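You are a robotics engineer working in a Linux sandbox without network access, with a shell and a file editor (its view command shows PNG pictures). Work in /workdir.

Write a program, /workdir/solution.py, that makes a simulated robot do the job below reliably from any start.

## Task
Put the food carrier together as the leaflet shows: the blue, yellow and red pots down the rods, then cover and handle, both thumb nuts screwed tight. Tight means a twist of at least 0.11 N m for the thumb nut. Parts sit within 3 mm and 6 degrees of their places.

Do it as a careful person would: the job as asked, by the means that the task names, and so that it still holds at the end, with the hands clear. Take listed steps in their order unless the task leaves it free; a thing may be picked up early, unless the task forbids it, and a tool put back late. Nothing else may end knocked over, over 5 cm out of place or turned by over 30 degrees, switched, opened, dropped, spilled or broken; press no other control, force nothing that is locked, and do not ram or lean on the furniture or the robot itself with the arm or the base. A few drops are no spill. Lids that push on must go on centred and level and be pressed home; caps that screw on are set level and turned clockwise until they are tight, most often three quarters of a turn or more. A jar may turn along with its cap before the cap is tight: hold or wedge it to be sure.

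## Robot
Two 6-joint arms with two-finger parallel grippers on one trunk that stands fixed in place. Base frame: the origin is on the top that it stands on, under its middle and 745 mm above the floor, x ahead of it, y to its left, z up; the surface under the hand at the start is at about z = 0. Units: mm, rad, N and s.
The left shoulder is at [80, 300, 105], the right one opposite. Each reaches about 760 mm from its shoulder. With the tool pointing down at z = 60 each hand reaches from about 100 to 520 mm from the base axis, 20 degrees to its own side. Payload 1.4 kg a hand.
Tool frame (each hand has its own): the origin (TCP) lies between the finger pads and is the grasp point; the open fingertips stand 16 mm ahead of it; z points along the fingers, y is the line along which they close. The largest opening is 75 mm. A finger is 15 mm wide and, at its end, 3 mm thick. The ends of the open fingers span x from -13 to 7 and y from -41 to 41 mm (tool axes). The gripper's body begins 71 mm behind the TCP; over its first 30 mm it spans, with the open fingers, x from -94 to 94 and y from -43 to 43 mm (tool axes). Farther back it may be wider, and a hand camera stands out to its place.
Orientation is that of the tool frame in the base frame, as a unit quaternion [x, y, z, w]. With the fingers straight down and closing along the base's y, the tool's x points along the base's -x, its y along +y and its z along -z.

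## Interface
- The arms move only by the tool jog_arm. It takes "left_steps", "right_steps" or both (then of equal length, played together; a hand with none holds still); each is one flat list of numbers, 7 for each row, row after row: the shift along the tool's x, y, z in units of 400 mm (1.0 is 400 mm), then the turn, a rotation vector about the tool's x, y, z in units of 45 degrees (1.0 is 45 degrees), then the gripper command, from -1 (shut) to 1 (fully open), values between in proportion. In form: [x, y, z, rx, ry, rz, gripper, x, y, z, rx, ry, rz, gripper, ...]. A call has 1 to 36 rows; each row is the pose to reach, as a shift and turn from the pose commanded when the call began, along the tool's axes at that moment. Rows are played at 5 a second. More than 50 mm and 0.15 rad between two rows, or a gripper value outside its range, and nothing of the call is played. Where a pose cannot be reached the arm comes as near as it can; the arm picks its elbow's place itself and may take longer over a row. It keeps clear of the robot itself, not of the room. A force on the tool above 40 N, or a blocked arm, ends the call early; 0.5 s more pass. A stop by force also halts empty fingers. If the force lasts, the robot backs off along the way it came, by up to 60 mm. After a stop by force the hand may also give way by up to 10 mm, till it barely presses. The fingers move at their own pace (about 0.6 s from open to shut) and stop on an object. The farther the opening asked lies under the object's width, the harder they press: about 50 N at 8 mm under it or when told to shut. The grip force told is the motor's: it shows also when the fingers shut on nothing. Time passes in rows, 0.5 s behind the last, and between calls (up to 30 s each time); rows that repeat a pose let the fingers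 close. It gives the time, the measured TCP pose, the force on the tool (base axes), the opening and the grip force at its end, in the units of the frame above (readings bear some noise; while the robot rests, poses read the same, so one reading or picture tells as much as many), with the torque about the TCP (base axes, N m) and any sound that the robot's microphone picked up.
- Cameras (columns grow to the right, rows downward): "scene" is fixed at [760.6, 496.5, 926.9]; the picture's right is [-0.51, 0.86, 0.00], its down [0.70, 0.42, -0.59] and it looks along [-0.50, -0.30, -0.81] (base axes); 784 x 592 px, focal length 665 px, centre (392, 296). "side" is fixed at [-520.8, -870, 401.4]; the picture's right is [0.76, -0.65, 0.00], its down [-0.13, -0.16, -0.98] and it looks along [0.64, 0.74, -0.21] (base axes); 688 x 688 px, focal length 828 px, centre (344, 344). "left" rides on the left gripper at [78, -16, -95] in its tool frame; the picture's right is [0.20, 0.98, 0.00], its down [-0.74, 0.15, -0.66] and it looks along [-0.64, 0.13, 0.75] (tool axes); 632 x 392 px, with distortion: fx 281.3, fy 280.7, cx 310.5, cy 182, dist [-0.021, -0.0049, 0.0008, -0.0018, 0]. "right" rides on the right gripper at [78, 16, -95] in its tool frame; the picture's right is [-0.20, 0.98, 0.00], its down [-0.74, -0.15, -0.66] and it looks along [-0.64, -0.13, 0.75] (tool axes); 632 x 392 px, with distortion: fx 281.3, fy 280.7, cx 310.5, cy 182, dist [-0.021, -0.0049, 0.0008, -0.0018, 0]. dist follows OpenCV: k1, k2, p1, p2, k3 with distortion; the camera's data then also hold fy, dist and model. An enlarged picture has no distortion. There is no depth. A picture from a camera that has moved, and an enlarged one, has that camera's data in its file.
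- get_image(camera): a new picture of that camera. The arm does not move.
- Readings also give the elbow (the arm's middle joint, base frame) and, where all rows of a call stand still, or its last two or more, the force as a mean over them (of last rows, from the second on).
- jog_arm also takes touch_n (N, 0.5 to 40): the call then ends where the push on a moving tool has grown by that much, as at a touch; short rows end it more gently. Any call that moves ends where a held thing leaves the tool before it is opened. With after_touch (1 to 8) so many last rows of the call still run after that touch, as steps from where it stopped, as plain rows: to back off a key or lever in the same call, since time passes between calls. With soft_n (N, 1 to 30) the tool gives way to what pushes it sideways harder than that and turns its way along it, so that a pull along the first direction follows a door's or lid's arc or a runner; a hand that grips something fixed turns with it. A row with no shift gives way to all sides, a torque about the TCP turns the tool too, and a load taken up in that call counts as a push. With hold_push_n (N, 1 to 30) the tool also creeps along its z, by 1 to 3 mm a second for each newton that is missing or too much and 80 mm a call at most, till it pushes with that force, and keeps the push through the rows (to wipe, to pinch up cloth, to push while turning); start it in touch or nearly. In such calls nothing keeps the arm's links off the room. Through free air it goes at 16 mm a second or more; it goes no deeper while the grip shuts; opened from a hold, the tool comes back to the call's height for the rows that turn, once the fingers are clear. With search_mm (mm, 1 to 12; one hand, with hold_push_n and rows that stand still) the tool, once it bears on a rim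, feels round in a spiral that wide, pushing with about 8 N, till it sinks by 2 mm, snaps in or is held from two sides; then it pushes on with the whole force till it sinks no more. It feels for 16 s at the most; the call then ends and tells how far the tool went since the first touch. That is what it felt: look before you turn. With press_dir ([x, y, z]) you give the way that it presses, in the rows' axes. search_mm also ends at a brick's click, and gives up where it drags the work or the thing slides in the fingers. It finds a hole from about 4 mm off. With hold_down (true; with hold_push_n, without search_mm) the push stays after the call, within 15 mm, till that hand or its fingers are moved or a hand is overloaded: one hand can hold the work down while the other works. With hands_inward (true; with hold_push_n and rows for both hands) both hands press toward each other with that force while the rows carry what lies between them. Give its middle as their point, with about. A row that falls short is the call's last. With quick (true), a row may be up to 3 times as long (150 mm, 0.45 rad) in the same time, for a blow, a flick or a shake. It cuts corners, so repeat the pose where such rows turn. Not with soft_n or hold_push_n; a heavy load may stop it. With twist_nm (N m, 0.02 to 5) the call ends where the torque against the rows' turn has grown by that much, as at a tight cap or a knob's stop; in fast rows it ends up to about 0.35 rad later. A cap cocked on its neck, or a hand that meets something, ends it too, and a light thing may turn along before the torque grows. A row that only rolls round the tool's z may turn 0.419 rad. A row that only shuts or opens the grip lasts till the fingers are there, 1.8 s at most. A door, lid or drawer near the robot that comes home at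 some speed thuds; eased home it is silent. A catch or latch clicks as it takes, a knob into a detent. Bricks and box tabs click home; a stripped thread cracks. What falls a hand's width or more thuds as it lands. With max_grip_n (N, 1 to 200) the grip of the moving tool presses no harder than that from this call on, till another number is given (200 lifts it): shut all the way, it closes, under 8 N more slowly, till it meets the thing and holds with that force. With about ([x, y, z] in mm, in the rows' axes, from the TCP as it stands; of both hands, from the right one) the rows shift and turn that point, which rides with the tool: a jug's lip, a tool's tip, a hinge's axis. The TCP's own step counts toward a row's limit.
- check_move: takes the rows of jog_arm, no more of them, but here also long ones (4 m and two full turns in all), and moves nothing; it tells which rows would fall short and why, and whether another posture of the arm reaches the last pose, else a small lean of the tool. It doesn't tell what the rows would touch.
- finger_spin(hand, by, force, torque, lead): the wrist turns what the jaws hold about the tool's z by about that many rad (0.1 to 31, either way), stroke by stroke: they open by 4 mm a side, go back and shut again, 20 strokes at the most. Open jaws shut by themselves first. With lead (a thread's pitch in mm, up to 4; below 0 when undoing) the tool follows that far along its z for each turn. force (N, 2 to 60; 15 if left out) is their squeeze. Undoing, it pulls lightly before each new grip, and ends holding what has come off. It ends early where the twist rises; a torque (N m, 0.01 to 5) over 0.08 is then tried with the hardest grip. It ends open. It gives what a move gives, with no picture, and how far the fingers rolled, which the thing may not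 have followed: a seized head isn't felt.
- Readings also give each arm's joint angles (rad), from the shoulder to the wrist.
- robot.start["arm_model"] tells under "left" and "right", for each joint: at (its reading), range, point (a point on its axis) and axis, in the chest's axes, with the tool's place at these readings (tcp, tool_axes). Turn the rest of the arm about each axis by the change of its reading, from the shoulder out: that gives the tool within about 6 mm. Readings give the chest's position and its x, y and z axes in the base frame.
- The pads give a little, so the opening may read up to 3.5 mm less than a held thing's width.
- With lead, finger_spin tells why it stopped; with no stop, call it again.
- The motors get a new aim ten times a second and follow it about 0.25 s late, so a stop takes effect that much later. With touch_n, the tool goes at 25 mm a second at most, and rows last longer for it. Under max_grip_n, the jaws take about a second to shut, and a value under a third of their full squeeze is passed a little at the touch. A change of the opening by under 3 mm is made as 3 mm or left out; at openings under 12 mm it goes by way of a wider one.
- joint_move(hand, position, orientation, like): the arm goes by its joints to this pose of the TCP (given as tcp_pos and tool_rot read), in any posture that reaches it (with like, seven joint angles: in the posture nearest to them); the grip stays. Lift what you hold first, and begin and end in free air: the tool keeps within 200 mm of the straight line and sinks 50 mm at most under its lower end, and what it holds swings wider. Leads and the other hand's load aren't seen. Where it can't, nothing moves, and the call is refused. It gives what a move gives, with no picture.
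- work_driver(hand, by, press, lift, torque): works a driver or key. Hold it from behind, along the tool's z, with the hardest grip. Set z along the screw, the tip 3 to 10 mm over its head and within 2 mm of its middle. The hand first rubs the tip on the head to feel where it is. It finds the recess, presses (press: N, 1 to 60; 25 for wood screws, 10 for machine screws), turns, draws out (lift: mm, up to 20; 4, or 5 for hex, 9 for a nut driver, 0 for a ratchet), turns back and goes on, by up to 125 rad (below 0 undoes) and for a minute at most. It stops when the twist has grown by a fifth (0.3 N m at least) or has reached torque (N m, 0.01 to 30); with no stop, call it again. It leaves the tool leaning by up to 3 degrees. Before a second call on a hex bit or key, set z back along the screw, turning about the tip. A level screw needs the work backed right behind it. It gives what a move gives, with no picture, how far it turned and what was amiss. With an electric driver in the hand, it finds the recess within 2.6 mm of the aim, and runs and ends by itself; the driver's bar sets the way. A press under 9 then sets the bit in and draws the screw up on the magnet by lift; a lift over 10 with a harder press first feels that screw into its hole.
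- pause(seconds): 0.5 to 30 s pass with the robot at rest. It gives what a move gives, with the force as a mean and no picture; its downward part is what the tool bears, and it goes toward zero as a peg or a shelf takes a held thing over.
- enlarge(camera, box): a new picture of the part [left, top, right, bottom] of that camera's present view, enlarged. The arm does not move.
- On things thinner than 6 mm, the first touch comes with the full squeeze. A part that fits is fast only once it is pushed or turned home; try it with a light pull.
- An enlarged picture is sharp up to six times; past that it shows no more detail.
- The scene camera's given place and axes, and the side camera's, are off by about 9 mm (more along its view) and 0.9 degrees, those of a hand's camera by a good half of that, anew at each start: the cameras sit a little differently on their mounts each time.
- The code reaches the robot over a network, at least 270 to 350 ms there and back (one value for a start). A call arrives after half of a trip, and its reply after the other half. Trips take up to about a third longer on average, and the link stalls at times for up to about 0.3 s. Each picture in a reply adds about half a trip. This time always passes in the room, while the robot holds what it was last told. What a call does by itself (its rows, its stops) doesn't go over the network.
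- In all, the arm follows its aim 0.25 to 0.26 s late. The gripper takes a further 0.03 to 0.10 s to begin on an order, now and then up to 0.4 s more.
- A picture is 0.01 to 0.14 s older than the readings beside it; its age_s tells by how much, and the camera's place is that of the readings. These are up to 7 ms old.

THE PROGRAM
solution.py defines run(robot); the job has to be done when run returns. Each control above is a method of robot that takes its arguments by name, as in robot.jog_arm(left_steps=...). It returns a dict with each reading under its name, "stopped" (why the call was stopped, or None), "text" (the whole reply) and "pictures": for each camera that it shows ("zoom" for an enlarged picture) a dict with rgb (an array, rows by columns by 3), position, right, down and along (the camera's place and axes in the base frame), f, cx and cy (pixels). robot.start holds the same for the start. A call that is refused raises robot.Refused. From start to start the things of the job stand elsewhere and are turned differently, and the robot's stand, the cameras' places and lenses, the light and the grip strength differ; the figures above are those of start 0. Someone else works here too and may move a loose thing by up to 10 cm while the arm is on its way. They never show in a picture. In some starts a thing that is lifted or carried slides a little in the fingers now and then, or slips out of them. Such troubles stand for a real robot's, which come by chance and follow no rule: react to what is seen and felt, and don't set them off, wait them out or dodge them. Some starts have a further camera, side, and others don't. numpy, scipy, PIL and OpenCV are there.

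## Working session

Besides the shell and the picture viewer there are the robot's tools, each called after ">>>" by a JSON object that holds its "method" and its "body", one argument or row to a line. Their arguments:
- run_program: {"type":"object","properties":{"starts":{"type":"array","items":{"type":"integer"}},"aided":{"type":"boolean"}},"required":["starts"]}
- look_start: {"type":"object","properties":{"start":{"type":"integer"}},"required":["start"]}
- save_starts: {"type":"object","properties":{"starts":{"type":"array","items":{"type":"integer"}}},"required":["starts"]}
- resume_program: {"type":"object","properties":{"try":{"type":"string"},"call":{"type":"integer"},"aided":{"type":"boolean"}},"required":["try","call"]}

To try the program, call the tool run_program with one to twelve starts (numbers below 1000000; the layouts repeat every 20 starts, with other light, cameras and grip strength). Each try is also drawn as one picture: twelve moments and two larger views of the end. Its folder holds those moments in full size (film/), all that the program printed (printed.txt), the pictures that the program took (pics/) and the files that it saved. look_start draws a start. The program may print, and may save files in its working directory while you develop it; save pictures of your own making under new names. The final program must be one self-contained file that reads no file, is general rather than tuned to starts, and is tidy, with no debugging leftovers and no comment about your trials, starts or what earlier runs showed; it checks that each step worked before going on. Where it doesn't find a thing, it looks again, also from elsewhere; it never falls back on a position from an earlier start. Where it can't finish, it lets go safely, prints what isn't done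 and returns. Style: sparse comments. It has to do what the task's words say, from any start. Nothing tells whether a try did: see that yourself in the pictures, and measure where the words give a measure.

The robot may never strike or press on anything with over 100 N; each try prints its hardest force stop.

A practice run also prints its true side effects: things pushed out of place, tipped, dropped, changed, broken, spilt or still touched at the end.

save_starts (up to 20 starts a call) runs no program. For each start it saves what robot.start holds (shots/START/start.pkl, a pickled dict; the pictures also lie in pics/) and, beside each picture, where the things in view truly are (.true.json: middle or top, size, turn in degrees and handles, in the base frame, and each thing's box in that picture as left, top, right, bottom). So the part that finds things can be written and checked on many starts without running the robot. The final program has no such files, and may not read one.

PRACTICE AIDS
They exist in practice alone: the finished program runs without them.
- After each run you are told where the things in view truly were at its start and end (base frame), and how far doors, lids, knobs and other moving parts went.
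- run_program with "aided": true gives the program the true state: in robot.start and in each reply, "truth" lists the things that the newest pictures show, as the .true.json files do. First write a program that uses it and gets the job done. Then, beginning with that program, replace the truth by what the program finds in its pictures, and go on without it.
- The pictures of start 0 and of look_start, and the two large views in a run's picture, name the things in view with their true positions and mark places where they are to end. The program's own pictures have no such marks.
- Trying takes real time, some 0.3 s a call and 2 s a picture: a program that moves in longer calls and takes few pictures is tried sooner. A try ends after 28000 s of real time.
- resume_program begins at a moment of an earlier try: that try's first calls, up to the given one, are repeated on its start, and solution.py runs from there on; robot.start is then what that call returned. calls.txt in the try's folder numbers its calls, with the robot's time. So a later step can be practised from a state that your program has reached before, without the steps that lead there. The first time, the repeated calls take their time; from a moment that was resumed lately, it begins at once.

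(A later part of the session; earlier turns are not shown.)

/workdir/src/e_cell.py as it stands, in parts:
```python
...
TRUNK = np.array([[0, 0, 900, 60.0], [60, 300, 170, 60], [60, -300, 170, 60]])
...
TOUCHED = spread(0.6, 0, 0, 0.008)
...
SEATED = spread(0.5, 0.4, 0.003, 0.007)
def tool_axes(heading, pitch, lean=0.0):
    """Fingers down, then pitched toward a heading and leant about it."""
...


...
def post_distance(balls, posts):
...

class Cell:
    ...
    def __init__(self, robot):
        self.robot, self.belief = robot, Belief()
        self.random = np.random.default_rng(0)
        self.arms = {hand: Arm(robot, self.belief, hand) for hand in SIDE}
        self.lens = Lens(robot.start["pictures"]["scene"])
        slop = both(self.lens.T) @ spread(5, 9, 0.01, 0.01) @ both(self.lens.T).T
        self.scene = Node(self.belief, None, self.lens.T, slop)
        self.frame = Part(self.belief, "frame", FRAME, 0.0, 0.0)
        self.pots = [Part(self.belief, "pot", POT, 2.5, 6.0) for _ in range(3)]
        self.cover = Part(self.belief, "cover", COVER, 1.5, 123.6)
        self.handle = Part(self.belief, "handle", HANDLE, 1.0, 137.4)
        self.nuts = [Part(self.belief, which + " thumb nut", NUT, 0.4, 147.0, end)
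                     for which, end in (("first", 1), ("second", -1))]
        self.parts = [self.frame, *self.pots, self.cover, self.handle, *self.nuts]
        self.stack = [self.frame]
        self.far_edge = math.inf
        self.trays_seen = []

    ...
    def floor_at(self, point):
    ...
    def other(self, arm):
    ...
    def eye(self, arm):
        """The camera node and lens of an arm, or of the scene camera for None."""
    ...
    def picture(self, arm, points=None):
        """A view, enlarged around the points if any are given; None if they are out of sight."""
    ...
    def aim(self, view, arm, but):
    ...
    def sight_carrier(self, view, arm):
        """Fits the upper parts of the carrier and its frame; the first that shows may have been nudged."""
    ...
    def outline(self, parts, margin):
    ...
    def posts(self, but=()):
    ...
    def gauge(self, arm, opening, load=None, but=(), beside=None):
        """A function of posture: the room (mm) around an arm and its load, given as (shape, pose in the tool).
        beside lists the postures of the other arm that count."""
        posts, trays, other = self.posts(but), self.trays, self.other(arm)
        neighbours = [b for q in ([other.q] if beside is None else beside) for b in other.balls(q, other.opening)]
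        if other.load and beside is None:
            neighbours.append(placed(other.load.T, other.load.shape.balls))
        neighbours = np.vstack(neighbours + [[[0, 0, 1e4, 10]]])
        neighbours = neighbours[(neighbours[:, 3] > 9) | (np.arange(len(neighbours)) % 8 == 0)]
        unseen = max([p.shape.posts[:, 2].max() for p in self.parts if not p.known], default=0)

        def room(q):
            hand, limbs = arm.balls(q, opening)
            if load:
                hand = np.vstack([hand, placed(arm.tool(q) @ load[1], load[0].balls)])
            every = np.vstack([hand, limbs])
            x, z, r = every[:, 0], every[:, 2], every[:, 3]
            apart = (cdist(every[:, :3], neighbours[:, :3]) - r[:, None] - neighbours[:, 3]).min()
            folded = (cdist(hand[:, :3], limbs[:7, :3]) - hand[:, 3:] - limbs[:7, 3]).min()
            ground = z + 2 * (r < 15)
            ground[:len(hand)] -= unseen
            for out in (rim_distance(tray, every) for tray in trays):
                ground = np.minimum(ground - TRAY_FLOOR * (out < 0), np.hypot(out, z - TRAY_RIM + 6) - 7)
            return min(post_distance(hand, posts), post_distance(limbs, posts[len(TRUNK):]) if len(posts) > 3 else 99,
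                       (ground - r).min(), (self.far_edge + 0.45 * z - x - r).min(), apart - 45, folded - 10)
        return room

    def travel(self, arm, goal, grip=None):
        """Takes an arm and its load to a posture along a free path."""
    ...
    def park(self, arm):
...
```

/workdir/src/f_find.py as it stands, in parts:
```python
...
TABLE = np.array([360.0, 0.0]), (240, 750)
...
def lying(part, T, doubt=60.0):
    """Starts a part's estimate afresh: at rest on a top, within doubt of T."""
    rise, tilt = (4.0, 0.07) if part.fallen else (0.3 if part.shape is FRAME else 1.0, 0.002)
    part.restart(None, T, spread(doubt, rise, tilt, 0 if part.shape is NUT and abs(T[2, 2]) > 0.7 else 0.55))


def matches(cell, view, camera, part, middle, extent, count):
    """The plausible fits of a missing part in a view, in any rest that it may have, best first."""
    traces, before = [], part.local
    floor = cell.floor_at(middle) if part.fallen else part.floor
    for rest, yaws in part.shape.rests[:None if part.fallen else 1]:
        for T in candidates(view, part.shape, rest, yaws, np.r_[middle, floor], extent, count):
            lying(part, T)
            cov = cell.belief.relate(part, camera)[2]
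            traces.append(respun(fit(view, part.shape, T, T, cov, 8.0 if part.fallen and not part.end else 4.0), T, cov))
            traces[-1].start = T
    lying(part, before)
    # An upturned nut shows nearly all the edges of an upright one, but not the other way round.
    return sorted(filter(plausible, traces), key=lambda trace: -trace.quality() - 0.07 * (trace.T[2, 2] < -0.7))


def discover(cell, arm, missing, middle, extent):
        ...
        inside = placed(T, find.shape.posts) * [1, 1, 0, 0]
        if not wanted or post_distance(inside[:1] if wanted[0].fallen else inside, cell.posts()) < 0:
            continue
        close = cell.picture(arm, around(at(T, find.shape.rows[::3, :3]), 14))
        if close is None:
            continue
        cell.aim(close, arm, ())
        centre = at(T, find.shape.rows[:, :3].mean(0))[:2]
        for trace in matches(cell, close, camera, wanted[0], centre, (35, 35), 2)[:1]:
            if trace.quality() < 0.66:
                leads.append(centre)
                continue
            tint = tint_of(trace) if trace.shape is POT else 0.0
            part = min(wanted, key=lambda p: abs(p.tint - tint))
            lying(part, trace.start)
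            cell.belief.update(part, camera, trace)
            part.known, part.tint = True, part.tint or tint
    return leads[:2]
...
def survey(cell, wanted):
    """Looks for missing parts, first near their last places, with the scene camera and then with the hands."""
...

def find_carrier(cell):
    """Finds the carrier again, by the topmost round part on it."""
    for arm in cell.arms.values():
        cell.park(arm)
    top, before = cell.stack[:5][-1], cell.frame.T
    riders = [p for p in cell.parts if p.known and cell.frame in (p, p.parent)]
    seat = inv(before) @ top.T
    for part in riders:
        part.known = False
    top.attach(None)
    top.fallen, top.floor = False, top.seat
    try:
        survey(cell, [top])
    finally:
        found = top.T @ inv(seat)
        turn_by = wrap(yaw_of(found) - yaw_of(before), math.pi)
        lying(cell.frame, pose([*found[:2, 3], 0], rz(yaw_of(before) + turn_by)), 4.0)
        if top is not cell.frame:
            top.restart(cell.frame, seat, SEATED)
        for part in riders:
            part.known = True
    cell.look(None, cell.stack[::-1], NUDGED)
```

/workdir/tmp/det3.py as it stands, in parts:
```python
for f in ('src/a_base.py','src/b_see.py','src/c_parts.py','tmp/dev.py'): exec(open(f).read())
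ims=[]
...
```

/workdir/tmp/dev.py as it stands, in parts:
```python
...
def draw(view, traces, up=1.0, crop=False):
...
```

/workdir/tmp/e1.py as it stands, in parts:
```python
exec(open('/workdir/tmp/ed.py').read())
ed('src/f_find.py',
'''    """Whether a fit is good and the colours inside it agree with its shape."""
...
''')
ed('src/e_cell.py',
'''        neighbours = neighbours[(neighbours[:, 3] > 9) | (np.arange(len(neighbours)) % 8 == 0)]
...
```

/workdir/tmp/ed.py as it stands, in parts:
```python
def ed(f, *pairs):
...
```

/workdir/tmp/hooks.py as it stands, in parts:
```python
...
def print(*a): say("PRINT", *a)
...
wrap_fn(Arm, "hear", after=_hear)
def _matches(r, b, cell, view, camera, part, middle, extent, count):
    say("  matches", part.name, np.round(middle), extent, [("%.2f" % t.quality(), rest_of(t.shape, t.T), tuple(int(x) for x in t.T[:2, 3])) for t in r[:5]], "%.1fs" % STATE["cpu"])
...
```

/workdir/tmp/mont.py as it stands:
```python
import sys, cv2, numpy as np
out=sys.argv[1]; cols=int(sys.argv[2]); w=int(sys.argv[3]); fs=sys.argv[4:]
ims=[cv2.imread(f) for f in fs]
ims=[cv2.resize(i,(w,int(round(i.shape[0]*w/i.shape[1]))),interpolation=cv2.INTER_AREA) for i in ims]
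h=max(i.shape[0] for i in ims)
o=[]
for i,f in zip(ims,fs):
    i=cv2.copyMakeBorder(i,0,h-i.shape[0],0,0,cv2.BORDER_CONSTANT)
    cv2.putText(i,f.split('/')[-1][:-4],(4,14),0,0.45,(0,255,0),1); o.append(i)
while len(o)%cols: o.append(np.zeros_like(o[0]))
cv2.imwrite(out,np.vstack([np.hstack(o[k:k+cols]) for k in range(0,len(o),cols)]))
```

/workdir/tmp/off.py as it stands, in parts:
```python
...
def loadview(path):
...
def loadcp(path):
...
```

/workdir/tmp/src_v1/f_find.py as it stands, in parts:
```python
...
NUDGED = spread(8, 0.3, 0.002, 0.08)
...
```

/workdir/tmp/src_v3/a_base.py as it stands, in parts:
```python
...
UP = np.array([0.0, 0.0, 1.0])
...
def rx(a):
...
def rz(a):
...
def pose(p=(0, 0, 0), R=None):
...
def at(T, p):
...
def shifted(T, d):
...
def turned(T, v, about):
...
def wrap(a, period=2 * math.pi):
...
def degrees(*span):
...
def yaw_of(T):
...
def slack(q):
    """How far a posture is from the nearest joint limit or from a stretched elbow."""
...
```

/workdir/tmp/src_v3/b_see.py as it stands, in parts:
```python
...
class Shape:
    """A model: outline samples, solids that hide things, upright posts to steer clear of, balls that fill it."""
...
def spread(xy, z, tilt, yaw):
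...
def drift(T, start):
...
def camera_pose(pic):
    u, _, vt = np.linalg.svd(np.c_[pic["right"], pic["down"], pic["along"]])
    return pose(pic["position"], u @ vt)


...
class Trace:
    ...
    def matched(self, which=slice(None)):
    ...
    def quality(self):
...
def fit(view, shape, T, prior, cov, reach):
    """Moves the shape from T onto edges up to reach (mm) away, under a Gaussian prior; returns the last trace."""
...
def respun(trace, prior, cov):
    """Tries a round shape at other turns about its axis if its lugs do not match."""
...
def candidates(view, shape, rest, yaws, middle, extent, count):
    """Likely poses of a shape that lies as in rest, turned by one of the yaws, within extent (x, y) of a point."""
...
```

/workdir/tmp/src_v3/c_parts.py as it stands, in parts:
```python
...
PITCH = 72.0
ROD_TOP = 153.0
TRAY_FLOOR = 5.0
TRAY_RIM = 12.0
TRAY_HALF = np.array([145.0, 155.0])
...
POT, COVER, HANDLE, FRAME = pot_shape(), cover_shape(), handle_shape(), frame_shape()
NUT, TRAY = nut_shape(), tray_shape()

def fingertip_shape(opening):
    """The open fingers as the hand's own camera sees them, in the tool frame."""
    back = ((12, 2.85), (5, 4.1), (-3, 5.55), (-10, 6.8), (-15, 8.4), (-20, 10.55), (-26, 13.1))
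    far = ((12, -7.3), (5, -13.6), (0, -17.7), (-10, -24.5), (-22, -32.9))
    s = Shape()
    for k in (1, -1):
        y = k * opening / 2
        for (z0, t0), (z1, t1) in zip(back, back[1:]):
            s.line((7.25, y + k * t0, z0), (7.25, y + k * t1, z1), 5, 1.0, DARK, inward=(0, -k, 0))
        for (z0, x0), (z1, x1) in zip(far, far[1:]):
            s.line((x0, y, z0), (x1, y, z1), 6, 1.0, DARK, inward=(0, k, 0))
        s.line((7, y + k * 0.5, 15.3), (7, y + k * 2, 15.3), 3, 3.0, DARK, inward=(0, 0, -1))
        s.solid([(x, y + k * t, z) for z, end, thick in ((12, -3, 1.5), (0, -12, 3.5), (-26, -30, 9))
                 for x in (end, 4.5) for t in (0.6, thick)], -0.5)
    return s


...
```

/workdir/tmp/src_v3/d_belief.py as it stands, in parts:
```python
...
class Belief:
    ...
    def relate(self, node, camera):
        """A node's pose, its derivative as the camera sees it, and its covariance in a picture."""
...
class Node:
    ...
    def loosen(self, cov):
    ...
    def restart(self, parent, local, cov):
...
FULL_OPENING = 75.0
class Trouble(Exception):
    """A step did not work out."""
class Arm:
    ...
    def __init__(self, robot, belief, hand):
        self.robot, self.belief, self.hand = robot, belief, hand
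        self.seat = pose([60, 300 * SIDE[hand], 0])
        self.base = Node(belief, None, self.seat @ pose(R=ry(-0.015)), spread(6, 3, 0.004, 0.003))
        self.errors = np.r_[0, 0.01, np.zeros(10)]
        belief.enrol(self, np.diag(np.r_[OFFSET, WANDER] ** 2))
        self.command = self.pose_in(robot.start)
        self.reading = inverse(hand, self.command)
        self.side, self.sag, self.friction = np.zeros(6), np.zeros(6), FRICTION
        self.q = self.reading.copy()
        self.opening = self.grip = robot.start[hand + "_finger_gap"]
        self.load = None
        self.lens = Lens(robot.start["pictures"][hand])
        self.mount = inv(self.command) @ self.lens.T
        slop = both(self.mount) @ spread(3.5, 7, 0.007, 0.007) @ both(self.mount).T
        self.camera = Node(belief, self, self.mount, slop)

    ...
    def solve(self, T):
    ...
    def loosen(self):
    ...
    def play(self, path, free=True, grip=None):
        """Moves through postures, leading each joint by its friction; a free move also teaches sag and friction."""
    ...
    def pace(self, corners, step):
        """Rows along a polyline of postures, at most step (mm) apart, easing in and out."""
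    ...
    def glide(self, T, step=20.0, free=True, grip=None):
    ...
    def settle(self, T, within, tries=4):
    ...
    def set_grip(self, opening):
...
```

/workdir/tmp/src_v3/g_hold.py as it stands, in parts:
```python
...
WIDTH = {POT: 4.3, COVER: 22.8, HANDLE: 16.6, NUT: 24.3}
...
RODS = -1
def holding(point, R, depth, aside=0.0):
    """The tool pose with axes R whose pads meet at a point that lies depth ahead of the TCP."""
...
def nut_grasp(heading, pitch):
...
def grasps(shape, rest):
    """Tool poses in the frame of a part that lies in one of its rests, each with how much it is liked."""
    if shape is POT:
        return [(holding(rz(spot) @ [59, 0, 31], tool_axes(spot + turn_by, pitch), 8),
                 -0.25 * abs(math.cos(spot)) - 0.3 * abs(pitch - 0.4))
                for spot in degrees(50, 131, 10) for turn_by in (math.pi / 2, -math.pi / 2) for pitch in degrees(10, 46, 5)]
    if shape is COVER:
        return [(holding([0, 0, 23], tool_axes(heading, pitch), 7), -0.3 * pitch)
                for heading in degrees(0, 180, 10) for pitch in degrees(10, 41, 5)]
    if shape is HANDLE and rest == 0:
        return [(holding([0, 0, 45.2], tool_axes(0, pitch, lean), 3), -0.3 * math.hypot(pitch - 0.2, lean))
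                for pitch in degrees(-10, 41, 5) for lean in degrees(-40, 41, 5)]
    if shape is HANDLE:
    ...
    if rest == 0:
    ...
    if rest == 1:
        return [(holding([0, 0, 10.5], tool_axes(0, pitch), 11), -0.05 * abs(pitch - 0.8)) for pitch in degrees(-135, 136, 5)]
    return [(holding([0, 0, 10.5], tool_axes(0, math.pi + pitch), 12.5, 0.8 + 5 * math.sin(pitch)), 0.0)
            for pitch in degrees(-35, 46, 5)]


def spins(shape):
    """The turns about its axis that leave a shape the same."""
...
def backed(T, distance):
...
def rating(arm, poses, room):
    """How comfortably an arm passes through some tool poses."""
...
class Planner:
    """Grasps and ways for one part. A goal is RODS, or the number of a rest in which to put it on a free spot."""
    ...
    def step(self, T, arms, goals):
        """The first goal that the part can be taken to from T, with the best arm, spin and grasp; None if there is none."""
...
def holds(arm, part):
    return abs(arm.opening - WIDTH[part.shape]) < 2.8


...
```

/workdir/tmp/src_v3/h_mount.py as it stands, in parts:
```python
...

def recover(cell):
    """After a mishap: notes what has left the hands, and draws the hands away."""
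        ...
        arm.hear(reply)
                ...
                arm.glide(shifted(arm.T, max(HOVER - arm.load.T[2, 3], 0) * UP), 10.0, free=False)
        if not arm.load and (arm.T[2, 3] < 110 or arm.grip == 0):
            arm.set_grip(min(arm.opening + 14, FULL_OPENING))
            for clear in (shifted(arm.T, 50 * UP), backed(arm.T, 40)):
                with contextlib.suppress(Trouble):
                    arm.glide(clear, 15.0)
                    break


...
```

```bash
cd /workdir && awk '$2 ~ /^c(63[7-9]|64[0-9]|650)$/' runs/029_start14/log.txt | cut -c1-140 | head -40; cd runs; rm -f ../tmp/a.png; python3 ../tmp/mont.py ../tmp/a.png 3 520 029_start14/o{775,778,783,789,800,830}.jpg
```

```text
 1546 c637 turn left 1 of 3 twist 0.215 height -0.80 F [ 0.9 -0.5  1.6] 23.4 frame 383.6 140.0 77.2
 1546 c638   see handle left #771 q 0.74 s 1.5 sh 0.61 d [0.2 0.6 0.4] 0.3 (384.0 140.1 137.2 yaw 76.9 tilt 0.1)
 1546 c638   miss cover left #772 q 0.59 s 4.6 share 0.37 all 0.59
 1546 c638   see first thumb nut left #773 q 0.82 s 2.3 sh 0.79 d [-3.8  4.7  2.1] 0.4 (399.8 211.1 140.5 yaw 77.0 tilt 0.1)
 1549 c639 turn left 1 of 3 twist 0.144 height -0.81 F [2.9 0.2 2.7] 23.4 frame 383.9 140.3 77.0
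 1549 c640   see handle left #774 q 0.70 s 2.0 sh 0.61 d [-0.3 -0.1  0.5] 0.4 (383.7 140.0 137.2 yaw 76.7 tilt 0.1)
 1549 c640   see cover left #775 q 0.64 s 4.6 sh 0.36 lug 0.00/0 d [ 1.1 -1.2 -0.9] 0.4 (383.8 138.9 123.3 yaw -103.4 tilt 0.1)
 1549 c640   see first thumb nut left #776 q 0.82 s 2.7 sh 0.79 d [-4.3  5.4  2.7] 1.0 (400.2 210.6 140.5 yaw 76.7 tilt 0.1)
 1553 c641 turn left 11 of 13 twist 0.286 height -0.84 F [ 0.6  0.  -0.4] 23.4 frame 384.0 139.9 76.7
 1553 c642   LOOSEN frame
 1553 c642   see handle left #777 q 0.69 s 1.1 sh 0.62 d [-1.2 -0.4 -0.3] 3.7 (383.1 139.6 137.2 yaw 73.1 tilt 0.1)
 1553 c642   see cover left #778 q 0.70 s 4.1 sh 0.43 lug 0.00/0 d [ 0.6 -0.4 -0.5] 0.7 (382.1 139.1 123.3 yaw -106.8 tilt 0.1)
 1553 c642   see first thumb nut left #779 q 0.81 s 2.5 sh 0.77 d [-3.1  5.6  2.5] 0.6 (402.8 209.5 140.5 yaw 73.3 tilt 0.1)
 1557 c643 turn left 2 of 3 twist 0.223 height -0.83 F [-1.8  0.3 -0.7] 23.4 frame 382.4 139.9 73.3
 1557 c644   see handle left #780 q 0.74 s 1.6 sh 0.56 d [ 0.3 -0.4  0.2] 0.6 (382.8 139.6 137.2 yaw 72.8 tilt 0.1)
 1557 c644   see cover left #781 q 0.71 s 3.5 sh 0.42 lug 0.00/0 d [ 0.5 -0.2 -0.4] 0.5 (382.3 139.0 123.3 yaw -107.2 tilt 0.1)
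 1557 c644   see first thumb nut left #782 q 0.82 s 2.7 sh 0.79 d [-3.2  6.2  2.7] 0.6 (403.4 209.4 140.5 yaw 73.0 tilt 0.1)
 1560 c645 turn left 1 of 3 twist 0.148 height -0.82 F [1.6 0.5 0.9] 23.4 frame 382.5 139.9 73.0
 1560 c646   see handle left #783 q 0.72 s 1.5 sh 0.56 d [ 0.3 -0.2  0. ] 0.6 (383.0 139.8 137.2 yaw 72.4 tilt 0.1)
 1560 c646   see cover left #784 q 0.70 s 3.3 sh 0.42 lug 0.00/0 d [ 0.4 -0.2 -0.4] 0.5 (382.6 139.1 123.3 yaw -107.6 tilt 0.1)
 1560 c646   see first thumb nut left #785 q 0.82 s 2.6 sh 0.78 d [-2.6  5.5  2.6] 0.4 (404.2 209.2 140.5 yaw 72.5 tilt 0.1)
 1566 c648   see handle left #786 q 0.74 s 2.6 sh 0.45 d [2.9 0.8 0.2] 0.3 (384.8 140.8 137.2 yaw 72.7 tilt 0.1)
 1566 c648   miss cover left #787 q 0.44 s 3.6 share 0.40 all 0.44
 1566 c648   see first thumb nut left #788 q 0.80 s 1.6 sh 0.90 d [-1.5 -0.5  0.9] 0.2 (406.1 209.9 140.6 yaw 72.6 tilt 0.1)
```

View /workdir/tmp/a.png

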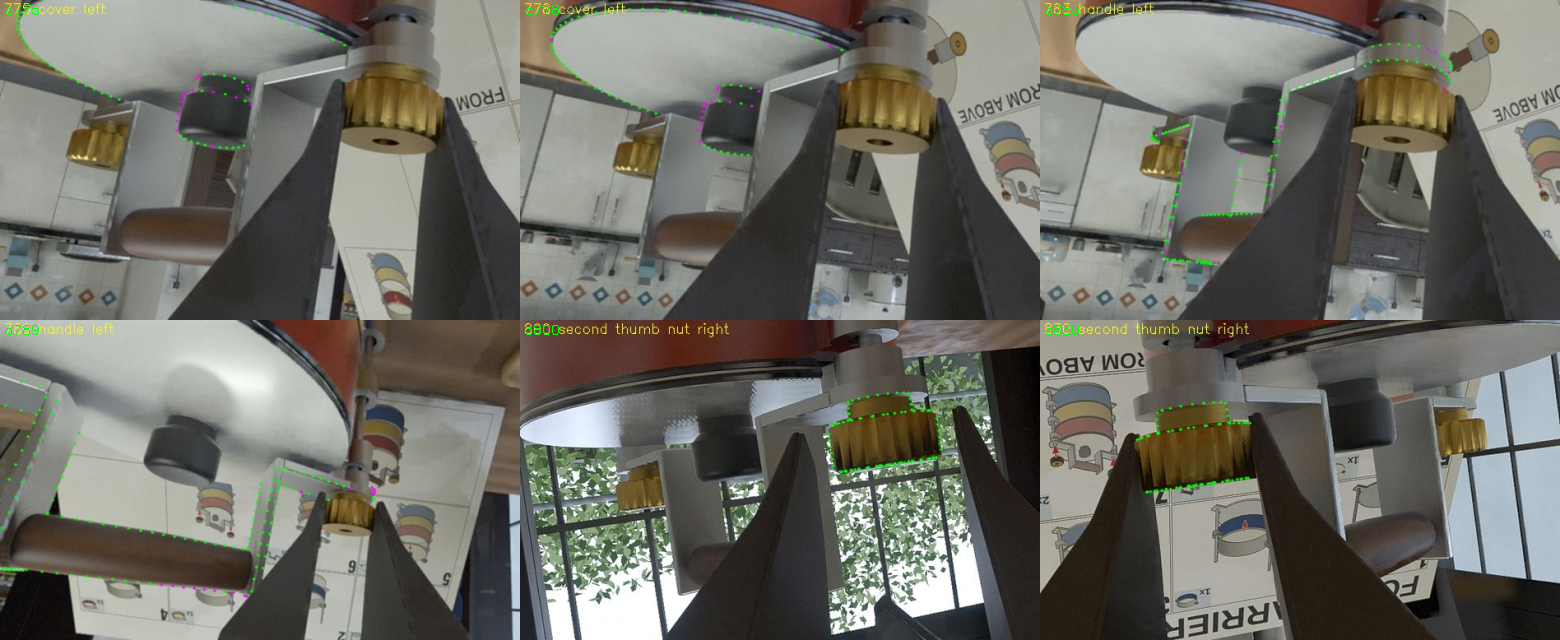

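```bash
cd /workdir && cat > src/i_screw.py <<'EOF'


# ------------------------------------------------------------ the thumb nuts
# The carrier stands loose. It takes about 0.2 N m to turn it on the table, so a nut that takes it along is
# tight and cannot be overturned.

GAPE = 35.0


def nut_tool(centre, heading, pitch):
    return pose(centre + 2.5 * UP) @ nut_grasp(heading, pitch)


def swing(cell, arm, nut, pitch):
    """The widest clockwise run of headings over which the open fingers can go round a nut."""
    room, centre = cell.gauge(arm, GAPE, but=[nut], beside=[]), at(cell.frame.T, [nut.end * PITCH, 0, 141])
    headings = math.atan2(*(centre - arm.seat[:3, 3])[1::-1]) + degrees(90, -91, -5)
    tools = [nut_tool(centre, heading, pitch) for heading in headings]
    runs, count = ndimage.label([rating(arm, [T, shifted(T, 7 * UP), backed(T, 30)], lambda q: room(q) - 2) > -math.inf
                                 for T in tools])
    return max([headings[runs == k + 1] for k in range(count)] + [[]], key=len)


class Screwer:
    """The hand that is best placed for a nut, at work on it."""

    def __init__(self, cell, nut):
        self.cell, self.nut = cell, nut
        self.carrier = joined(cell.stack)
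        self.sight([None])
        options = [(arm, pitch, swing(cell, arm, nut, pitch)) for arm in cell.arms.values() for pitch in degrees(15, 51, 5)]
        self.arm, self.pitch, self.swing = max(options, key=lambda option: min(len(option[2]), 26) - 8 * option[1])
        if len(self.swing) < 4:
            raise Trouble("there is no room to turn it")
        self.heading, self.gripping = self.swing[0], False

    def centre(self):
        return at(self.cell.frame.T, [self.nut.end * PITCH, 0, self.nut.local[2, 3]])

    def tool(self, heading):
        return nut_tool(self.centre(), heading, self.pitch)

    def height(self):
        """How far the nut stands above the handle's foot."""
        return self.nut.local[2, 3] - self.cell.handle.seat - 4

    def twist(self):
        """The torque against clockwise turning, about the nut's axis."""
        reply, hand = self.arm.reply, self.arm.hand
        lever = (self.arm.T[:3, 3] - self.centre()) / 1000
        return reply[hand + "_torque"][2] + np.cross(lever, reply[hand + "_wrist_force"])[2]

    def sight(self, eyes, angle=0.0):
        """Measures carrier and nut; returns how much of the nut's last turn by an angle the carrier has shared."""
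        cell, frame = self.cell, self.cell.frame
        yaw, points = yaw_of(frame.T), cell.outline([self.nut, *cell.stack[-2:]], 8 + 60 * angle)
        views = [(eye, view) for eye in eyes if (view := cell.picture(eye, points))]
        frame.loosen(TOUCHED)
        for part in cell.stack[-2:]:
            part.loosen(0.1 * SEATED)

        def agreement(T):
            covs = [cell.belief.relate(frame, cell.aim(view, eye, cell.stack))[2] for eye, view in views]
            return sum(fit(view, self.carrier, T, T, cov, 2.0).matched() for (_, view), cov in zip(views, covs))

        if angle > 0:
            ways = [turned(frame.T, -a * UP, self.centre()) for a in np.arange(0, angle + 0.025, 0.025)]
            frame.local = ways[np.argmax([agreement(T) - 0.002 * k for k, T in enumerate(ways)])]
            frame.loosen(TOUCHED)
        seen = [cell.sight_carrier(view, eye) | bool(cell.sight(view, eye, self.nut)) for eye, view in views]
        frame.known = any(seen)
        if not frame.known and len(eyes) > 1:
            raise Trouble("the carrier is not where it was")
        frame.known = True
        return wrap(yaw - yaw_of(frame.T))

    def come(self):
        """Brings the open fingers round the nut."""
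        self.cell.park(self.cell.other(self.arm))
        self.cell.travel(self.arm, self.arm.solve(backed(self.tool(self.heading), 28)), GAPE)
        self.sight([None, self.arm])
        self.arm.glide(backed(self.tool(self.heading), 8), 8.0)

    def arc(self, heading, step, grip):
        arm = self.arm
        headings = np.linspace(self.heading, heading, 2 + int(abs(heading - self.heading) / 0.08))[1:]
        postures = [arm.solve(self.tool(h)) for h in headings]
        if min(map(slack, postures)) < 0:
            raise Trouble("it is out of reach")
        arm.play(arm.pace([arm.q] + postures, step), not self.gripping, grip)
        self.heading = heading + wrap(math.atan2(-arm.T[0, 1], arm.T[1, 1]) - heading)

    def turn(self, angle, step):
        """Turns the nut clockwise by up to an angle, with a new grip if the swing is used up."""
        if self.gripping and self.heading - self.swing[-1] < min(angle, 0.2):
            self.gripping = False
            self.arc(self.swing[0], 40.0, GAPE)
        grip = None if self.gripping else 0.0
        if not self.gripping:
            self.sight([None, self.arm])
            self.arm.settle(self.tool(self.heading), 1.8, 2)
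        before, self.gripping = self.heading, True
        self.arc(max(self.swing[-1], self.heading - angle), step, grip)
        if not holds(self.arm, self.nut):
            raise Trouble("the fingers missed it")
        return before - self.heading

    def advance(self, angle):
        self.nut.local = shifted(self.nut.local, -angle / (2 * math.pi) * THREAD_LEAD * UP)
        self.nut.loosen(spread(0.03, 0.05 * angle, 0, 0))

    def run_down(self):
        """Turns the nut down till it all but touches the handle."""
        for _ in range(120):
            left = (self.height() - 0.5) * 2 * math.pi / THREAD_LEAD
            if left < 0.4:
                return
            angle = self.turn(left, 34.0)
            along = self.sight([None, self.arm], angle) if self.twist() > 0.18 else 0.0
            self.advance(angle - along)
            if along > 0.1 and self.height() < 2:
                return
        raise Trouble("it does not go down")

    def tighten(self, twist):
        """Turns in steps that shorten as the twist (at first a guess) rises, till the carrier turns along.
        Returns how far the nut went."""
        went = shared = 0.0
        while went < 20:
            before, angle = twist, self.turn(float(np.interp(twist, [0.08, 0.17], [0.35, 0.1])), 10.0)
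            twist, along = self.twist(), self.sight([None, self.arm], angle)
            shared = shared + along if along > 0.2 * angle else 0.0
            self.advance(angle - along)
            if shared > (0.04 if twist > 0.18 else 0.14) or min(twist, before) > 0.28:
                if self.height() > 1:
                    raise Trouble("it sticks above the handle")
                return went
            went += max(angle - along, 0.02)
        raise Trouble("it does not get tight")


def screw(cell, nut, job):
    """Does a job on a nut, starting over after each mishap."""
    for _ in range(6):
        try:
            screwer = Screwer(cell, nut)
            screwer.come()
            result = job(screwer)
            withdraw(screwer.arm, GAPE)
            return result
        except Trouble as trouble:
            print(f"{nut.name}: {trouble}")
            recover(cell)
            with contextlib.suppress(Trouble):
                find_carrier(cell)
    raise Trouble(f"the {nut.name} is not tight")


def screw_down(cell):
    """Both nuts go down before either is tightened, or the cover would be levered up on the other side.
    Then each is tried with a new grip till it goes no further."""
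    first, second = cell.nuts
    screw(cell, first, Screwer.run_down)
    screw(cell, second, lambda screwer: (screwer.run_down(), screwer.tighten(0.1)))
    screw(cell, first, lambda screwer: screwer.tighten(0.1))
    doubtful = [second, first]
    for _ in range(3):
        doubtful = [nut for nut in doubtful if screw(cell, nut, lambda screwer: screwer.tighten(0.2)) > 0.7]
    if doubtful:
        raise Trouble(f"the {doubtful[0].name} does not stay tight")
EOF
python3 - <<'EOF'
exec(open('/workdir/tmp/ed.py').read())
ed('src/i_screw.py', '''        frame.known = any(seen)
        if not frame.known and len(eyes) > 1:
            raise Trouble("the carrier is not where it was")
        frame.known = True
''', '''        if not any(seen) and len(eyes) > 1:
            raise Trouble("the carrier is not where it was")
''')
ed('src/c_parts.py', 'ROD_TOP = 153.0\n', 'ROD_TOP = 153.0\nTHREAD_LEAD = 1.0\n',
'''def fingertip_shape(opening):''', '''def joined(parts):
    """The frame and the parts that sit on it as one shape."""
    s = Shape(FRAME.posts, rough=0.5)
    for part in parts:
        s.rows = np.vstack([s.rows, part.shape.rows + part.seat * np.eye(13)[2]])
        s.solids += [planes - np.outer(planes[:, 2], [0, 0, 0, part.seat]) for planes in part.shape.solids]
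        s.lugs = min(s.lugs, part.shape.lugs)
    return s


def fingertip_shape(opening):''')
ed('src/d_belief.py', 'self.opening = self.grip = robot.start[hand + "_finger_gap"]', 'self.opening = self.grip = min(robot.start[hand + "_finger_gap"], FULL_OPENING)')
ed('src/e_cell.py', 'NUT, 0.4, 147.0, end', 'NUT, 0.4, 146.7, end',
'''        unseen = max([p.shape.posts[:, 2].max() for p in self.parts if not p.known], default=0)
''', '''        unseen = max([p.shape.posts[:, 2].max() for p in self.parts if not p.known], default=0)
        strays = np.array([(x + r + 17, y) for x, y, _, r in self.posts() if x + r + 17 > self.far_edge]).reshape(-1, 2)
''',
'''            return min(post_distance(hand, posts), post_distance(limbs, posts[len(TRUNK):]) if len(posts) > 3 else 99,
                       (ground - r).min(), (self.far_edge + 0.45 * z - x - r).min(), apart - 45, folded - 10)
''', '''            bays = strays[:, 0] - 2 * np.maximum(np.abs(every[:, 1:2] - strays[:, 1]) - 60, 0)
            wall = bays.max(1, initial=self.far_edge) + 0.45 * z
            return min(post_distance(hand, posts), post_distance(limbs, posts[len(TRUNK):]) if len(posts) > 3 else 99,
                       (ground - r).min(), (wall - x - r).min(), apart - 45, folded - 10)
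''')
s=open('src/f_find.py').read()
s=s[:s.index('def find_carrier')]+'''def find_carrier(cell):
    """Finds the frame again together with what sits on it."""
    for arm in cell.arms.values():
        cell.park(arm)
    frame, before = cell.frame, cell.frame.T
    riders = [p for p in cell.parts if p.known and frame in (p, p.parent)]
    frame.shape = joined(cell.stack)
    for part in riders:
        part.known = False
    try:
        survey(cell, [frame])
    finally:
        frame.shape = FRAME
        for part in riders:
            part.known = True
    frame.local = frame.local @ pose(R=rz(math.pi * round(wrap(yaw_of(before) - yaw_of(frame.T)) / math.pi)))
    frame.loosen(TOUCHED)
'''
open('src/f_find.py','w').write(s)
ed('src/f_find.py', '(0.3 if part.shape is FRAME else 1.0, 0.002)', '(1.0 if part.seat else 0.3, 0.002)')
ed('src/h_mount.py', '''def recover(cell):''', '''def withdraw(arm, opening):
    """Opens the fingers and draws them away as far as the arm can go."""
    arm.set_grip(opening)
    for clear in (backed(arm.T, 30), shifted(arm.T, 30 * UP), backed(arm.T, 15)):
        with contextlib.suppress(Trouble):
            return arm.glide(clear, 12.0)


def recover(cell):''',
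'''        if not arm.load and (arm.T[2, 3] < 110 or arm.grip == 0):
            arm.set_grip(min(arm.opening + 14, FULL_OPENING))
            for clear in (shifted(arm.T, 50 * UP), backed(arm.T, 40)):
                with contextlib.suppress(Trouble):
                    arm.glide(clear, 15.0)
                    break
''', '''        if not arm.load and (arm.grip == 0 or cell.gauge(arm, arm.opening)(arm.q) < 25):
            withdraw(arm, max(arm.grip, min(arm.opening + 11, FULL_OPENING)) if arm.grip == 0 else arm.grip)
''')
EOF
grep -n "def recover" -A22 src/h_mount.py
```

```text
112:def recover(cell):
113-    """After a mishap: notes what has left the hands, and draws the hands away."""
114-    reply = cell.robot.pause(seconds=1.0)
115-    for arm in cell.arms.values():
116-        arm.hear(reply)
117-        if arm.load and not holds(arm, arm.load):
118-            part, arm.load = arm.load, None
119-            part.attach(None)
120-            part.known, part.fallen = False, True
121-        if arm.load and misfit(cell, arm.load)[0] < 20:
122-            with contextlib.suppress(Trouble):
123-                arm.glide(shifted(arm.T, max(HOVER - arm.load.T[2, 3], 0) * UP), 10.0, free=False)
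124-        if not arm.load and (arm.grip == 0 or cell.gauge(arm, arm.opening)(arm.q) < 25):
125-            withdraw(arm, max(arm.grip, min(arm.opening + 11, FULL_OPENING)) if arm.grip == 0 else arm.grip)
126-
127-
128-def mount(cell, part):
129-    """Puts a part on the rods, starting over after each mishap."""
130-    for _ in range(9):
131-        try:
132-            if not part.known and part.T[2, 3] > part.seat - 10 and misfit(cell, part)[0] < 8 and settled(cell, [None], part):
133-                return
134-            if not isinstance(part.parent, Arm):
```

```bash
cd /workdir && python3 - <<'EOF'
exec(open('/workdir/tmp/ed.py').read())
ed('src/h_mount.py', '(backed(arm.T, 30), shifted(arm.T, 30 * UP), backed(arm.T, 15))', '(backed(arm.T, 40), backed(arm.T, 28), shifted(arm.T, 40 * UP), shifted(arm.T, 15 * UP))',
'withdraw(arm, max(arm.grip, min(arm.opening + 11, FULL_OPENING)) if arm.grip == 0 else arm.grip)', 'withdraw(arm, arm.grip or min(arm.opening + 11, FULL_OPENING))')
ed('src/f_find.py', '''        frame.shape = FRAME
''', '''        frame.shape = FRAME
        if not frame.known:
            frame.restart(None, before, NUDGED + spread(0, 0.3, 0.002, 0))
''')
EOF
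cat > tmp/t7.py <<'EOF'
exec(open('/workdir/tmp/off.py').read())
import time,os
ims=[]
for s,c in ((10,786),(10,910),(15,749),(18,698),(18,767)):
    cell=loadcp(f'/workdir/runs/029_start{s}/cp_second.pkl'); sh=joined(cell.stack)
    fs=[f for f in sorted(glob.glob(f'/workdir/runs/029_start{s}/pics/*zoom.png')) if c-3<=int(os.path.basename(f).split('_')[0])<c+6]
    for f in fs:
        v=loadview(f)
        if v.T[2,3]<600: continue
        v.T=cell.scene.T; ext=(150,150) if v.f[0]>800 else TABLE[1]; mid=cell.frame.T[:2,3] if v.f[0]>800 else TABLE[0]
        if v.f[0]>2500: continue
        t0=time.time(); cov=spread(60,3,.01,.55)
        ts=[respun(fit(v,sh,T,T,cov,4.0),T,cov) for T in candidates(v,sh,*sh.rests[0],np.r_[mid,0],ext,8)]
        ts.sort(key=lambda t:-t.quality())
        print(s,os.path.basename(f),round(v.f[0]),[(tuple(t.T[:2,3].astype(int).tolist()),round(math.degrees(yaw_of(t.T))),round(t.quality(),2),round(t.share,2)) for t in ts[:3]],'%.1f'%(time.time()-t0))
        if v.f[0]>800: ims.append(cv2.resize(draw(v,ts[:1],1,False),(520,392)))
cv2.imwrite('/workdir/tmp/a.png',np.hstack(ims[:3])[:,:,::-1])
EOF
python3 tmp/t7.py; ls runs/029_start1/*.pkl; cat > tmp/t8.py <<'EOF'
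exec(open('/workdir/tmp/off.py').read())
cell=loadcp('/workdir/runs/029_start1/cp_rec406.pkl'); n=cell.nuts[1]; print(n.T, n.known, cell.far_edge)
st=Planner(cell,n).step(n.T,cell.arms.values(),range(RODS,3)); print(st and (st[0],st[1].hand,st[2],n.T@pose(R=rz(st[2]))@st[3]))
EOF
python3 tmp/t8.py
```

```text
runs/029_start1/cp_blue.pkl
runs/029_start1/cp_cover.pkl
runs/029_start1/cp_first.pkl
runs/029_start1/cp_handle.pkl
runs/029_start1/cp_rec310.pkl
runs/029_start1/cp_rec409.pkl
runs/029_start1/cp_rec484.pkl
runs/029_start1/cp_rec560.pkl
runs/029_start1/cp_rec586.pkl
runs/029_start1/cp_rec625.pkl
runs/029_start1/cp_rec713.pkl
runs/029_start1/cp_rec803.pkl
runs/029_start1/cp_rec843.pkl
runs/029_start1/cp_red.pkl
runs/029_start1/cp_yellow.pklTraceback (most recent call last):
  File "/workdir/tmp/t7.py", line 17, in <module>
    cv2.imwrite('/workdir/tmp/a.png',np.hstack(ims[:3])[:,:,::-1])
                                     ~~~~~~~~~^^^^^^^^^
    return _nx.concatenate(arrs, 1, dtype=dtype, casting=casting)
           ~~~~~~~~~~~~~~~^^^^^^^^^^^^^^^^^^^^^^^^^^^^^^^^^^^^^^^
ValueError: need at least one array to concatenate
Traceback (most recent call last):
  File "/workdir/tmp/t8.py", line 2, in <module>
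    cell=loadcp('/workdir/runs/029_start1/cp_rec406.pkl'); n=cell.nuts[1]; print(n.T, n.known, cell.far_edge)
  File "<string>", line 33, in loadcp
FileNotFoundError: [Errno 2] No such file or directory: '/workdir/runs/029_start1/cp_rec406.pkl'
```

```bash
cd /workdir && ls runs/029_start10/pics | wc -l; ls runs/029_start10/pics | tail -4; ls runs/029_start10 | grep -v '^o[0-9]' | head -30; sed -i 's/cp_rec406/cp_rec409/' tmp/t8.py; python3 tmp/t8.py; awk '$1>520 && $1<690' runs/029_start1/log.txt | grep -E "STEP|found|matches|SURVEY" | cut -c1-200 | head -20
```

```text
1170
998_zoom.json
998_zoom.png
999_zoom.json
999_zoom.png
calls.txt
cp_blue.pkl
cp_cover.pkl
cp_first.pkl
cp_handle.pkl
cp_rec1057.pkl
cp_rec1125.pkl
cp_rec1130.pkl
cp_rec685.pkl
cp_rec702.pkl
cp_rec707.pkl
cp_rec712.pkl
cp_rec846.pkl
cp_rec978.pkl
cp_rec990.pkl
cp_red.pkl
cp_second.pkl
cp_yellow.pkl
film
film.png
log.txt
pics
printed.txt
solution.py
[[  0.01  -0.74  -0.68 545.88]
 [ -0.02  -0.68   0.74  11.32]
 [ -1.     0.01  -0.02  14.37]
 [  0.     0.     0.     1.  ]] True 495.0863955674063
None
  528 c310 SURVEY ['second thumb nut']
  533 c312   matches second thumb nut [462.  60.] (150, 150) [] 1.1s
  533 c313   matches second thumb nut [360.   0.] (240, 750) [] 1.4s
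  542 c316   matches second thumb nut [462.  60.] (130, 130) [('0.76', 1, (554, 4)), ('0.54', 0, (552, 17)), ('0.53', 0, (510, 24))] 0.7s
  542 c317   matches second thumb nut [547.  13.] (35, 35) [('0.80', 1, (540, 12)), ('0.56', 2, (493, 20)), ('0.58', 0, (478, 19)), ('0.54', 0, (564, 18))] 0.4s
  542 c317 found second thumb nut (540.6 12.4 13.2 yaw 140.1 tilt 89.3) 0.00 TRUE [537.0, 14.0, 12.0] yaw 43.0 tilt 90 err [-1.6  4.5  1.3]
  542 c317 STEP second thumb nut (540.6 12.4 13.2 yaw 140.1 tilt 89.3) [-1, 0, 1, 2] none 0.0s
  548 c320   matches second thumb nut [541.  12.] (120, 120) [('0.73', 1, (546, 9)), ('0.67', 0, (551, 16))] 0.8s
  548 c321   matches second thumb nut [538.  17.] (35, 35) [('0.57', 2, (553, 17)), ('0.58', 0, (544, 17)), ('0.57', 1, (553, 23))] 0.4s
  548 c322   matches second thumb nut [541.  17.] (35, 35) [('0.59', 2, (552, 16)), ('0.60', 0, (544, 17)), ('0.55', 1, (552, 24))] 0.5s
  548 c322 SURVEY ['second thumb nut']
  556 c324   matches second thumb nut [541.  12.] (150, 150) [] 1.1s
  556 c325   matches second thumb nut [360.   0.] (240, 750) [('0.58', 1, (310, -300)), ('0.57', 1, (441, -301))] 1.5s
  556 c326   matches second thumb nut [ 316. -305.] (35, 35) [] 0.4s
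  556 c327   matches second thumb nut [ 444. -307.] (35, 35) [] 0.4s
  567 c330   matches second thumb nut [541.  12.] (130, 130) [('0.73', 1, (546, 11)), ('0.64', 0, (549, 16))] 0.7s
  567 c331   matches second thumb nut [539.  18.] (35, 35) [('0.81', 1, (540, 11)), ('0.53', 2, (542, 18)), ('0.55', 0, (540, 16))] 0.5s
  567 c331 found second thumb nut (542.6 11.1 14.3 yaw -140.4 tilt 90.0) 0.00 TRUE [537.0, 14.0, 12.0] yaw 43.0 tilt 90 err [0.3 3.1 2.3]
  572 c334   matches second thumb nut [543.  11.] (120, 120) [('0.78', 1, (545, 10)), ('0.63', 0, (549, 14))] 0.7s
  572 c335   matches second thumb nut [539.  18.] (35, 35) [('0.55', 2, (544, 17)), ('0.56', 0, (541, 15))] 0.5s
```

```bash
cd /workdir && ls runs/029_start10/pics | grep png | sort -n | awk -F_ '$1>770 && $1<800' | tr '\n' ' '; sed -n 780,790p runs/029_start10/calls.txt | cut -c1-150; ls runs/029_start10/pics | grep png | sort -n | tail -2; cat >> tmp/t8.py <<'EOF'
P=Planner(cell,n); T=n.T
for arm in cell.arms.values():
  for spin in spins(NUT):
    for G,l in grasps(NUT,1):
        tool=T@pose(R=rz(spin))@G
        if tool[2,2]<-0.5 and abs(tool[2,1])<0.15:
            qs=[arm.solve(t) for t in (shifted(tool, 60 * UP), backed(tool, 60), tool)]
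            sl=[round(slack(q),2) for q in qs]
            if min(sl)>-0.2: print(arm.hand,round(math.degrees(spin)),tool[:3,2],sl,[round(P.room(arm,42)(q),1) for q in qs])
EOF
python3 tmp/t8.py
```

```text
771_zoom.png 772_zoom.png 773_zoom.png 776_zoom.png 777_zoom.png 778_zoom.png 780_zoom.png 789_zoom.png 798_zoom.png 780 1735.7 s jog_arm
781 1736.1 s enlarge
782 1737.9 s enlarge
783 1743.0 s jog_arm
784 1748.0 s jog_arm
785 1748.3 s enlarge
786 1749.8 s enlarge
787 1751.1 s enlarge
788 1753.5 s enlarge
789 1758.8 s jog_arm
790 1759.1 s enlarge
1200_zoom.png
1201_zoom.png
[[  0.01  -0.74  -0.68 545.88]
 [ -0.02  -0.68   0.74  11.32]
 [ -1.     0.01  -0.02  14.37]
 [  0.     0.     0.     1.  ]] True 495.0863955674063
None
left 180 [ 0.34 -0.39 -0.86] [0.26, 0.58, 0.5] [np.float64(-7.4), np.float64(-31.5), np.float64(-7.4)]
left 180 [ 0.39 -0.44 -0.81] [0.5, 0.79, 0.69] [np.float64(-10.0), np.float64(-40.0), np.float64(-10.0)]
left 180 [ 0.44 -0.49 -0.75] [0.69, 0.97, 0.85] [np.float64(-11.6), np.float64(-47.2), np.float64(-11.6)]
left 180 [ 0.48 -0.54 -0.69] [0.85, 1.13, 0.98] [np.float64(-12.5), np.float64(-53.1), np.float64(-12.5)]
left 180 [ 0.52 -0.58 -0.63] [0.99, 1.23, 1.11] [np.float64(-13.0), np.float64(-57.5), np.float64(-22.1)]
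left 180 [ 0.56 -0.62 -0.56] [1.11, 1.11, 1.21] [np.float64(-13.2), np.float64(-60.8), np.float64(-40.7)]
```

```bash
cd /workdir && python3 - <<'EOF'
exec(open('/workdir/tmp/ed.py').read())
ed('src/g_hold.py', '''        return [(holding([0, 0, 10.5], tool_axes(0, pitch), 11), -0.05 * abs(pitch - 0.8)) for pitch in degrees(-135, 136, 5)]
''', '''        by_faces = holding([0, 0, 8], rx(math.pi / 2), 11), -0.1
        return [by_faces] + [(holding([0, 0, 10.5], tool_axes(0, pitch), 11), -0.05 * abs(pitch - 0.8))
                             for pitch in degrees(-135, 136, 5)]
''',
'''    return abs(arm.opening - WIDTH[part.shape]) < 2.8
''', '''    by_faces = part.shape is NUT and abs(arm.T[:3, 1] @ part.T[:3, 2]) > 0.7
    return abs(arm.opening - (15.0 if by_faces else WIDTH[part.shape])) < 2.8
''')
ed('src/f_find.py', '''def matches(cell, view, camera, part, middle, extent, count):
    """The plausible fits of a missing part in a view, in any rest that it may have, best first."""
    traces, before = [], part.local
    floor = cell.floor_at(middle) if part.fallen else part.floor
    for rest, yaws in part.shape.rests[:None if part.fallen else 1]:
        for T in candidates(view, part.shape, rest, yaws, np.r_[middle, floor], extent, count):
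            lying(part, T)
            cov = cell.belief.relate(part, camera)[2]
            traces.append(respun(fit(view, part.shape, T, T, cov, 8.0 if part.fallen and not part.end else 4.0), T, cov))
            traces[-1].start = T
''', '''def matches(cell, view, camera, part, middle, extent, count, *guesses):
    """The plausible fits of a missing part in a view, in any rest that it may have, best first."""
    traces, before = [], part.local
    floor = cell.floor_at(middle) if part.fallen else part.floor
    for rest, yaws in part.shape.rests[:None if part.fallen else 1]:
        guesses += tuple(candidates(view, part.shape, rest, yaws, np.r_[middle, floor], extent, count))
    for T in guesses:
        lying(part, T)
        cov = cell.belief.relate(part, camera)[2]
        traces.append(respun(fit(view, part.shape, T, T, cov, 8.0 if part.fallen and not part.end else 4.0), T, cov))
        traces[-1].start = T
''',
'''        for trace in matches(cell, close, camera, wanted[0], centre, (35, 35), 2)[:1]:
''', '''        level = pose(T[:3, 3], rz(drift(T, find.start)[5]) @ find.start[:3, :3])
        for trace in matches(cell, close, camera, wanted[0], centre, (35, 35), 2, level)[:1]:
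''')
ed('tmp/hooks.py', 'def _matches(r, b, cell, view, camera, part, middle, extent, count):', 'def _matches(r, b, cell, view, camera, part, middle, extent, count, *g):')
EOF
python3 tmp/t8.py | head -8
cat > tmp/t7.py <<'EOF'
exec(open('/workdir/tmp/off.py').read())
import time,os
ims=[]
for s in (10,15,18):
    cell=loadcp(f'/workdir/runs/029_start{s}/cp_second.pkl'); sh=joined(cell.stack)
    fs=sorted(glob.glob(f'/workdir/runs/029_start{s}/pics/*zoom.json'),key=lambda f:int(os.path.basename(f).split('_')[0]))
    fs=[f for f in fs if int(os.path.basename(f).split('_')[0])>600 and (j:=json.load(open(f)))['position'][2]>600 and j['f']<1700]
    for f in fs[:4]:
        v=loadview(f.replace('.json','.png'))
        v.T=cell.scene.T; ext=(150,150) if v.f[0]>800 else TABLE[1]; mid=cell.frame.T[:2,3] if v.f[0]>800 else TABLE[0]
        t0=time.time(); cov=spread(60,3,.01,.55)
        ts=[respun(fit(v,sh,T,T,cov,4.0),T,cov) for T in candidates(v,sh,*sh.rests[0],np.r_[mid,0],ext,8)]
        ts.sort(key=lambda t:-t.quality())
        print(s,os.path.basename(f),round(v.f[0]),[(tuple(t.T[:2,3].astype(int).tolist()),round(math.degrees(yaw_of(t.T))),round(t.quality(),2),round(t.share,2)) for t in ts[:3]],'%.1f'%(time.time()-t0))
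        if v.f[0]>800: im=cv2.resize(draw(v,ts[:1],1,False),(520,392))
    ims.append(im)
cv2.imwrite('/workdir/tmp/a.png',np.hstack(ims[:3])[:,:,::-1])
EOF
python3 tmp/t7.py
```

```text
[[  0.01  -0.74  -0.68 545.88]
 [ -0.02  -0.68   0.74  11.32]
 [ -1.     0.01  -0.02  14.37]
 [  0.     0.     0.     1.  ]] True 495.0863955674063
None
left 180 [ 0.34 -0.39 -0.86] [0.26, 0.58, 0.5] [np.float64(-7.4), np.float64(-31.5), np.float64(-7.4)]
left 180 [ 0.39 -0.44 -0.81] [0.5, 0.79, 0.69] [np.float64(-10.0), np.float64(-40.0), np.float64(-10.0)]
left 180 [ 0.44 -0.49 -0.75] [0.69, 0.97, 0.85] [np.float64(-11.6), np.float64(-47.2), np.float64(-11.6)]
10 850_zoom.json 1406 [((375, 82), 107, 0.74, np.float64(1.0)), ((395, 81), 137, 0.48, np.float64(1.0)), ((349, 78), 57, 0.43, np.float64(1.0))] 2.8
10 852_zoom.json 649 [((373, 82), 107, 0.68, np.float64(1.0)), ((397, 89), 120, 0.41, np.float64(1.0)), ((346, 37), 169, 0.34, np.float64(1.0))] 3.0
10 977_zoom.json 1422 [((392, 97), 58, 0.71, np.float64(1.0)), ((416, 102), 54, 0.46, np.float64(1.0)), ((366, 94), 45, 0.4, np.float64(1.0))] 1.0
10 979_zoom.json 649 [((158, -291), 152, 0.32, np.float64(1.0)), ((194, -281), 67, 0.31, np.float64(1.0)), ((301, 74), 17, 0.31, np.float64(1.0))] 1.2
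15 814_zoom.json 813 [((384, 70), 65, 0.39, np.float64(1.0)), ((475, 179), 44, 0.34, np.float64(1.0)), ((461, 162), 54, 0.32, np.float64(1.0))] 1.0
18 762_zoom.json 813 [((468, 219), 55, 0.33, np.float64(1.0)), ((474, 254), 111, 0.32, np.float64(1.0)), ((434, 227), 67, 0.28, np.float64(1.0))] 1.0
18 834_zoom.json 813 [((468, 252), 34, 0.37, np.float64(1.0)), ((386, 243), 75, 0.37, np.float64(1.0)), ((470, 253), 60, 0.37, np.float64(1.0))] 0.9
```

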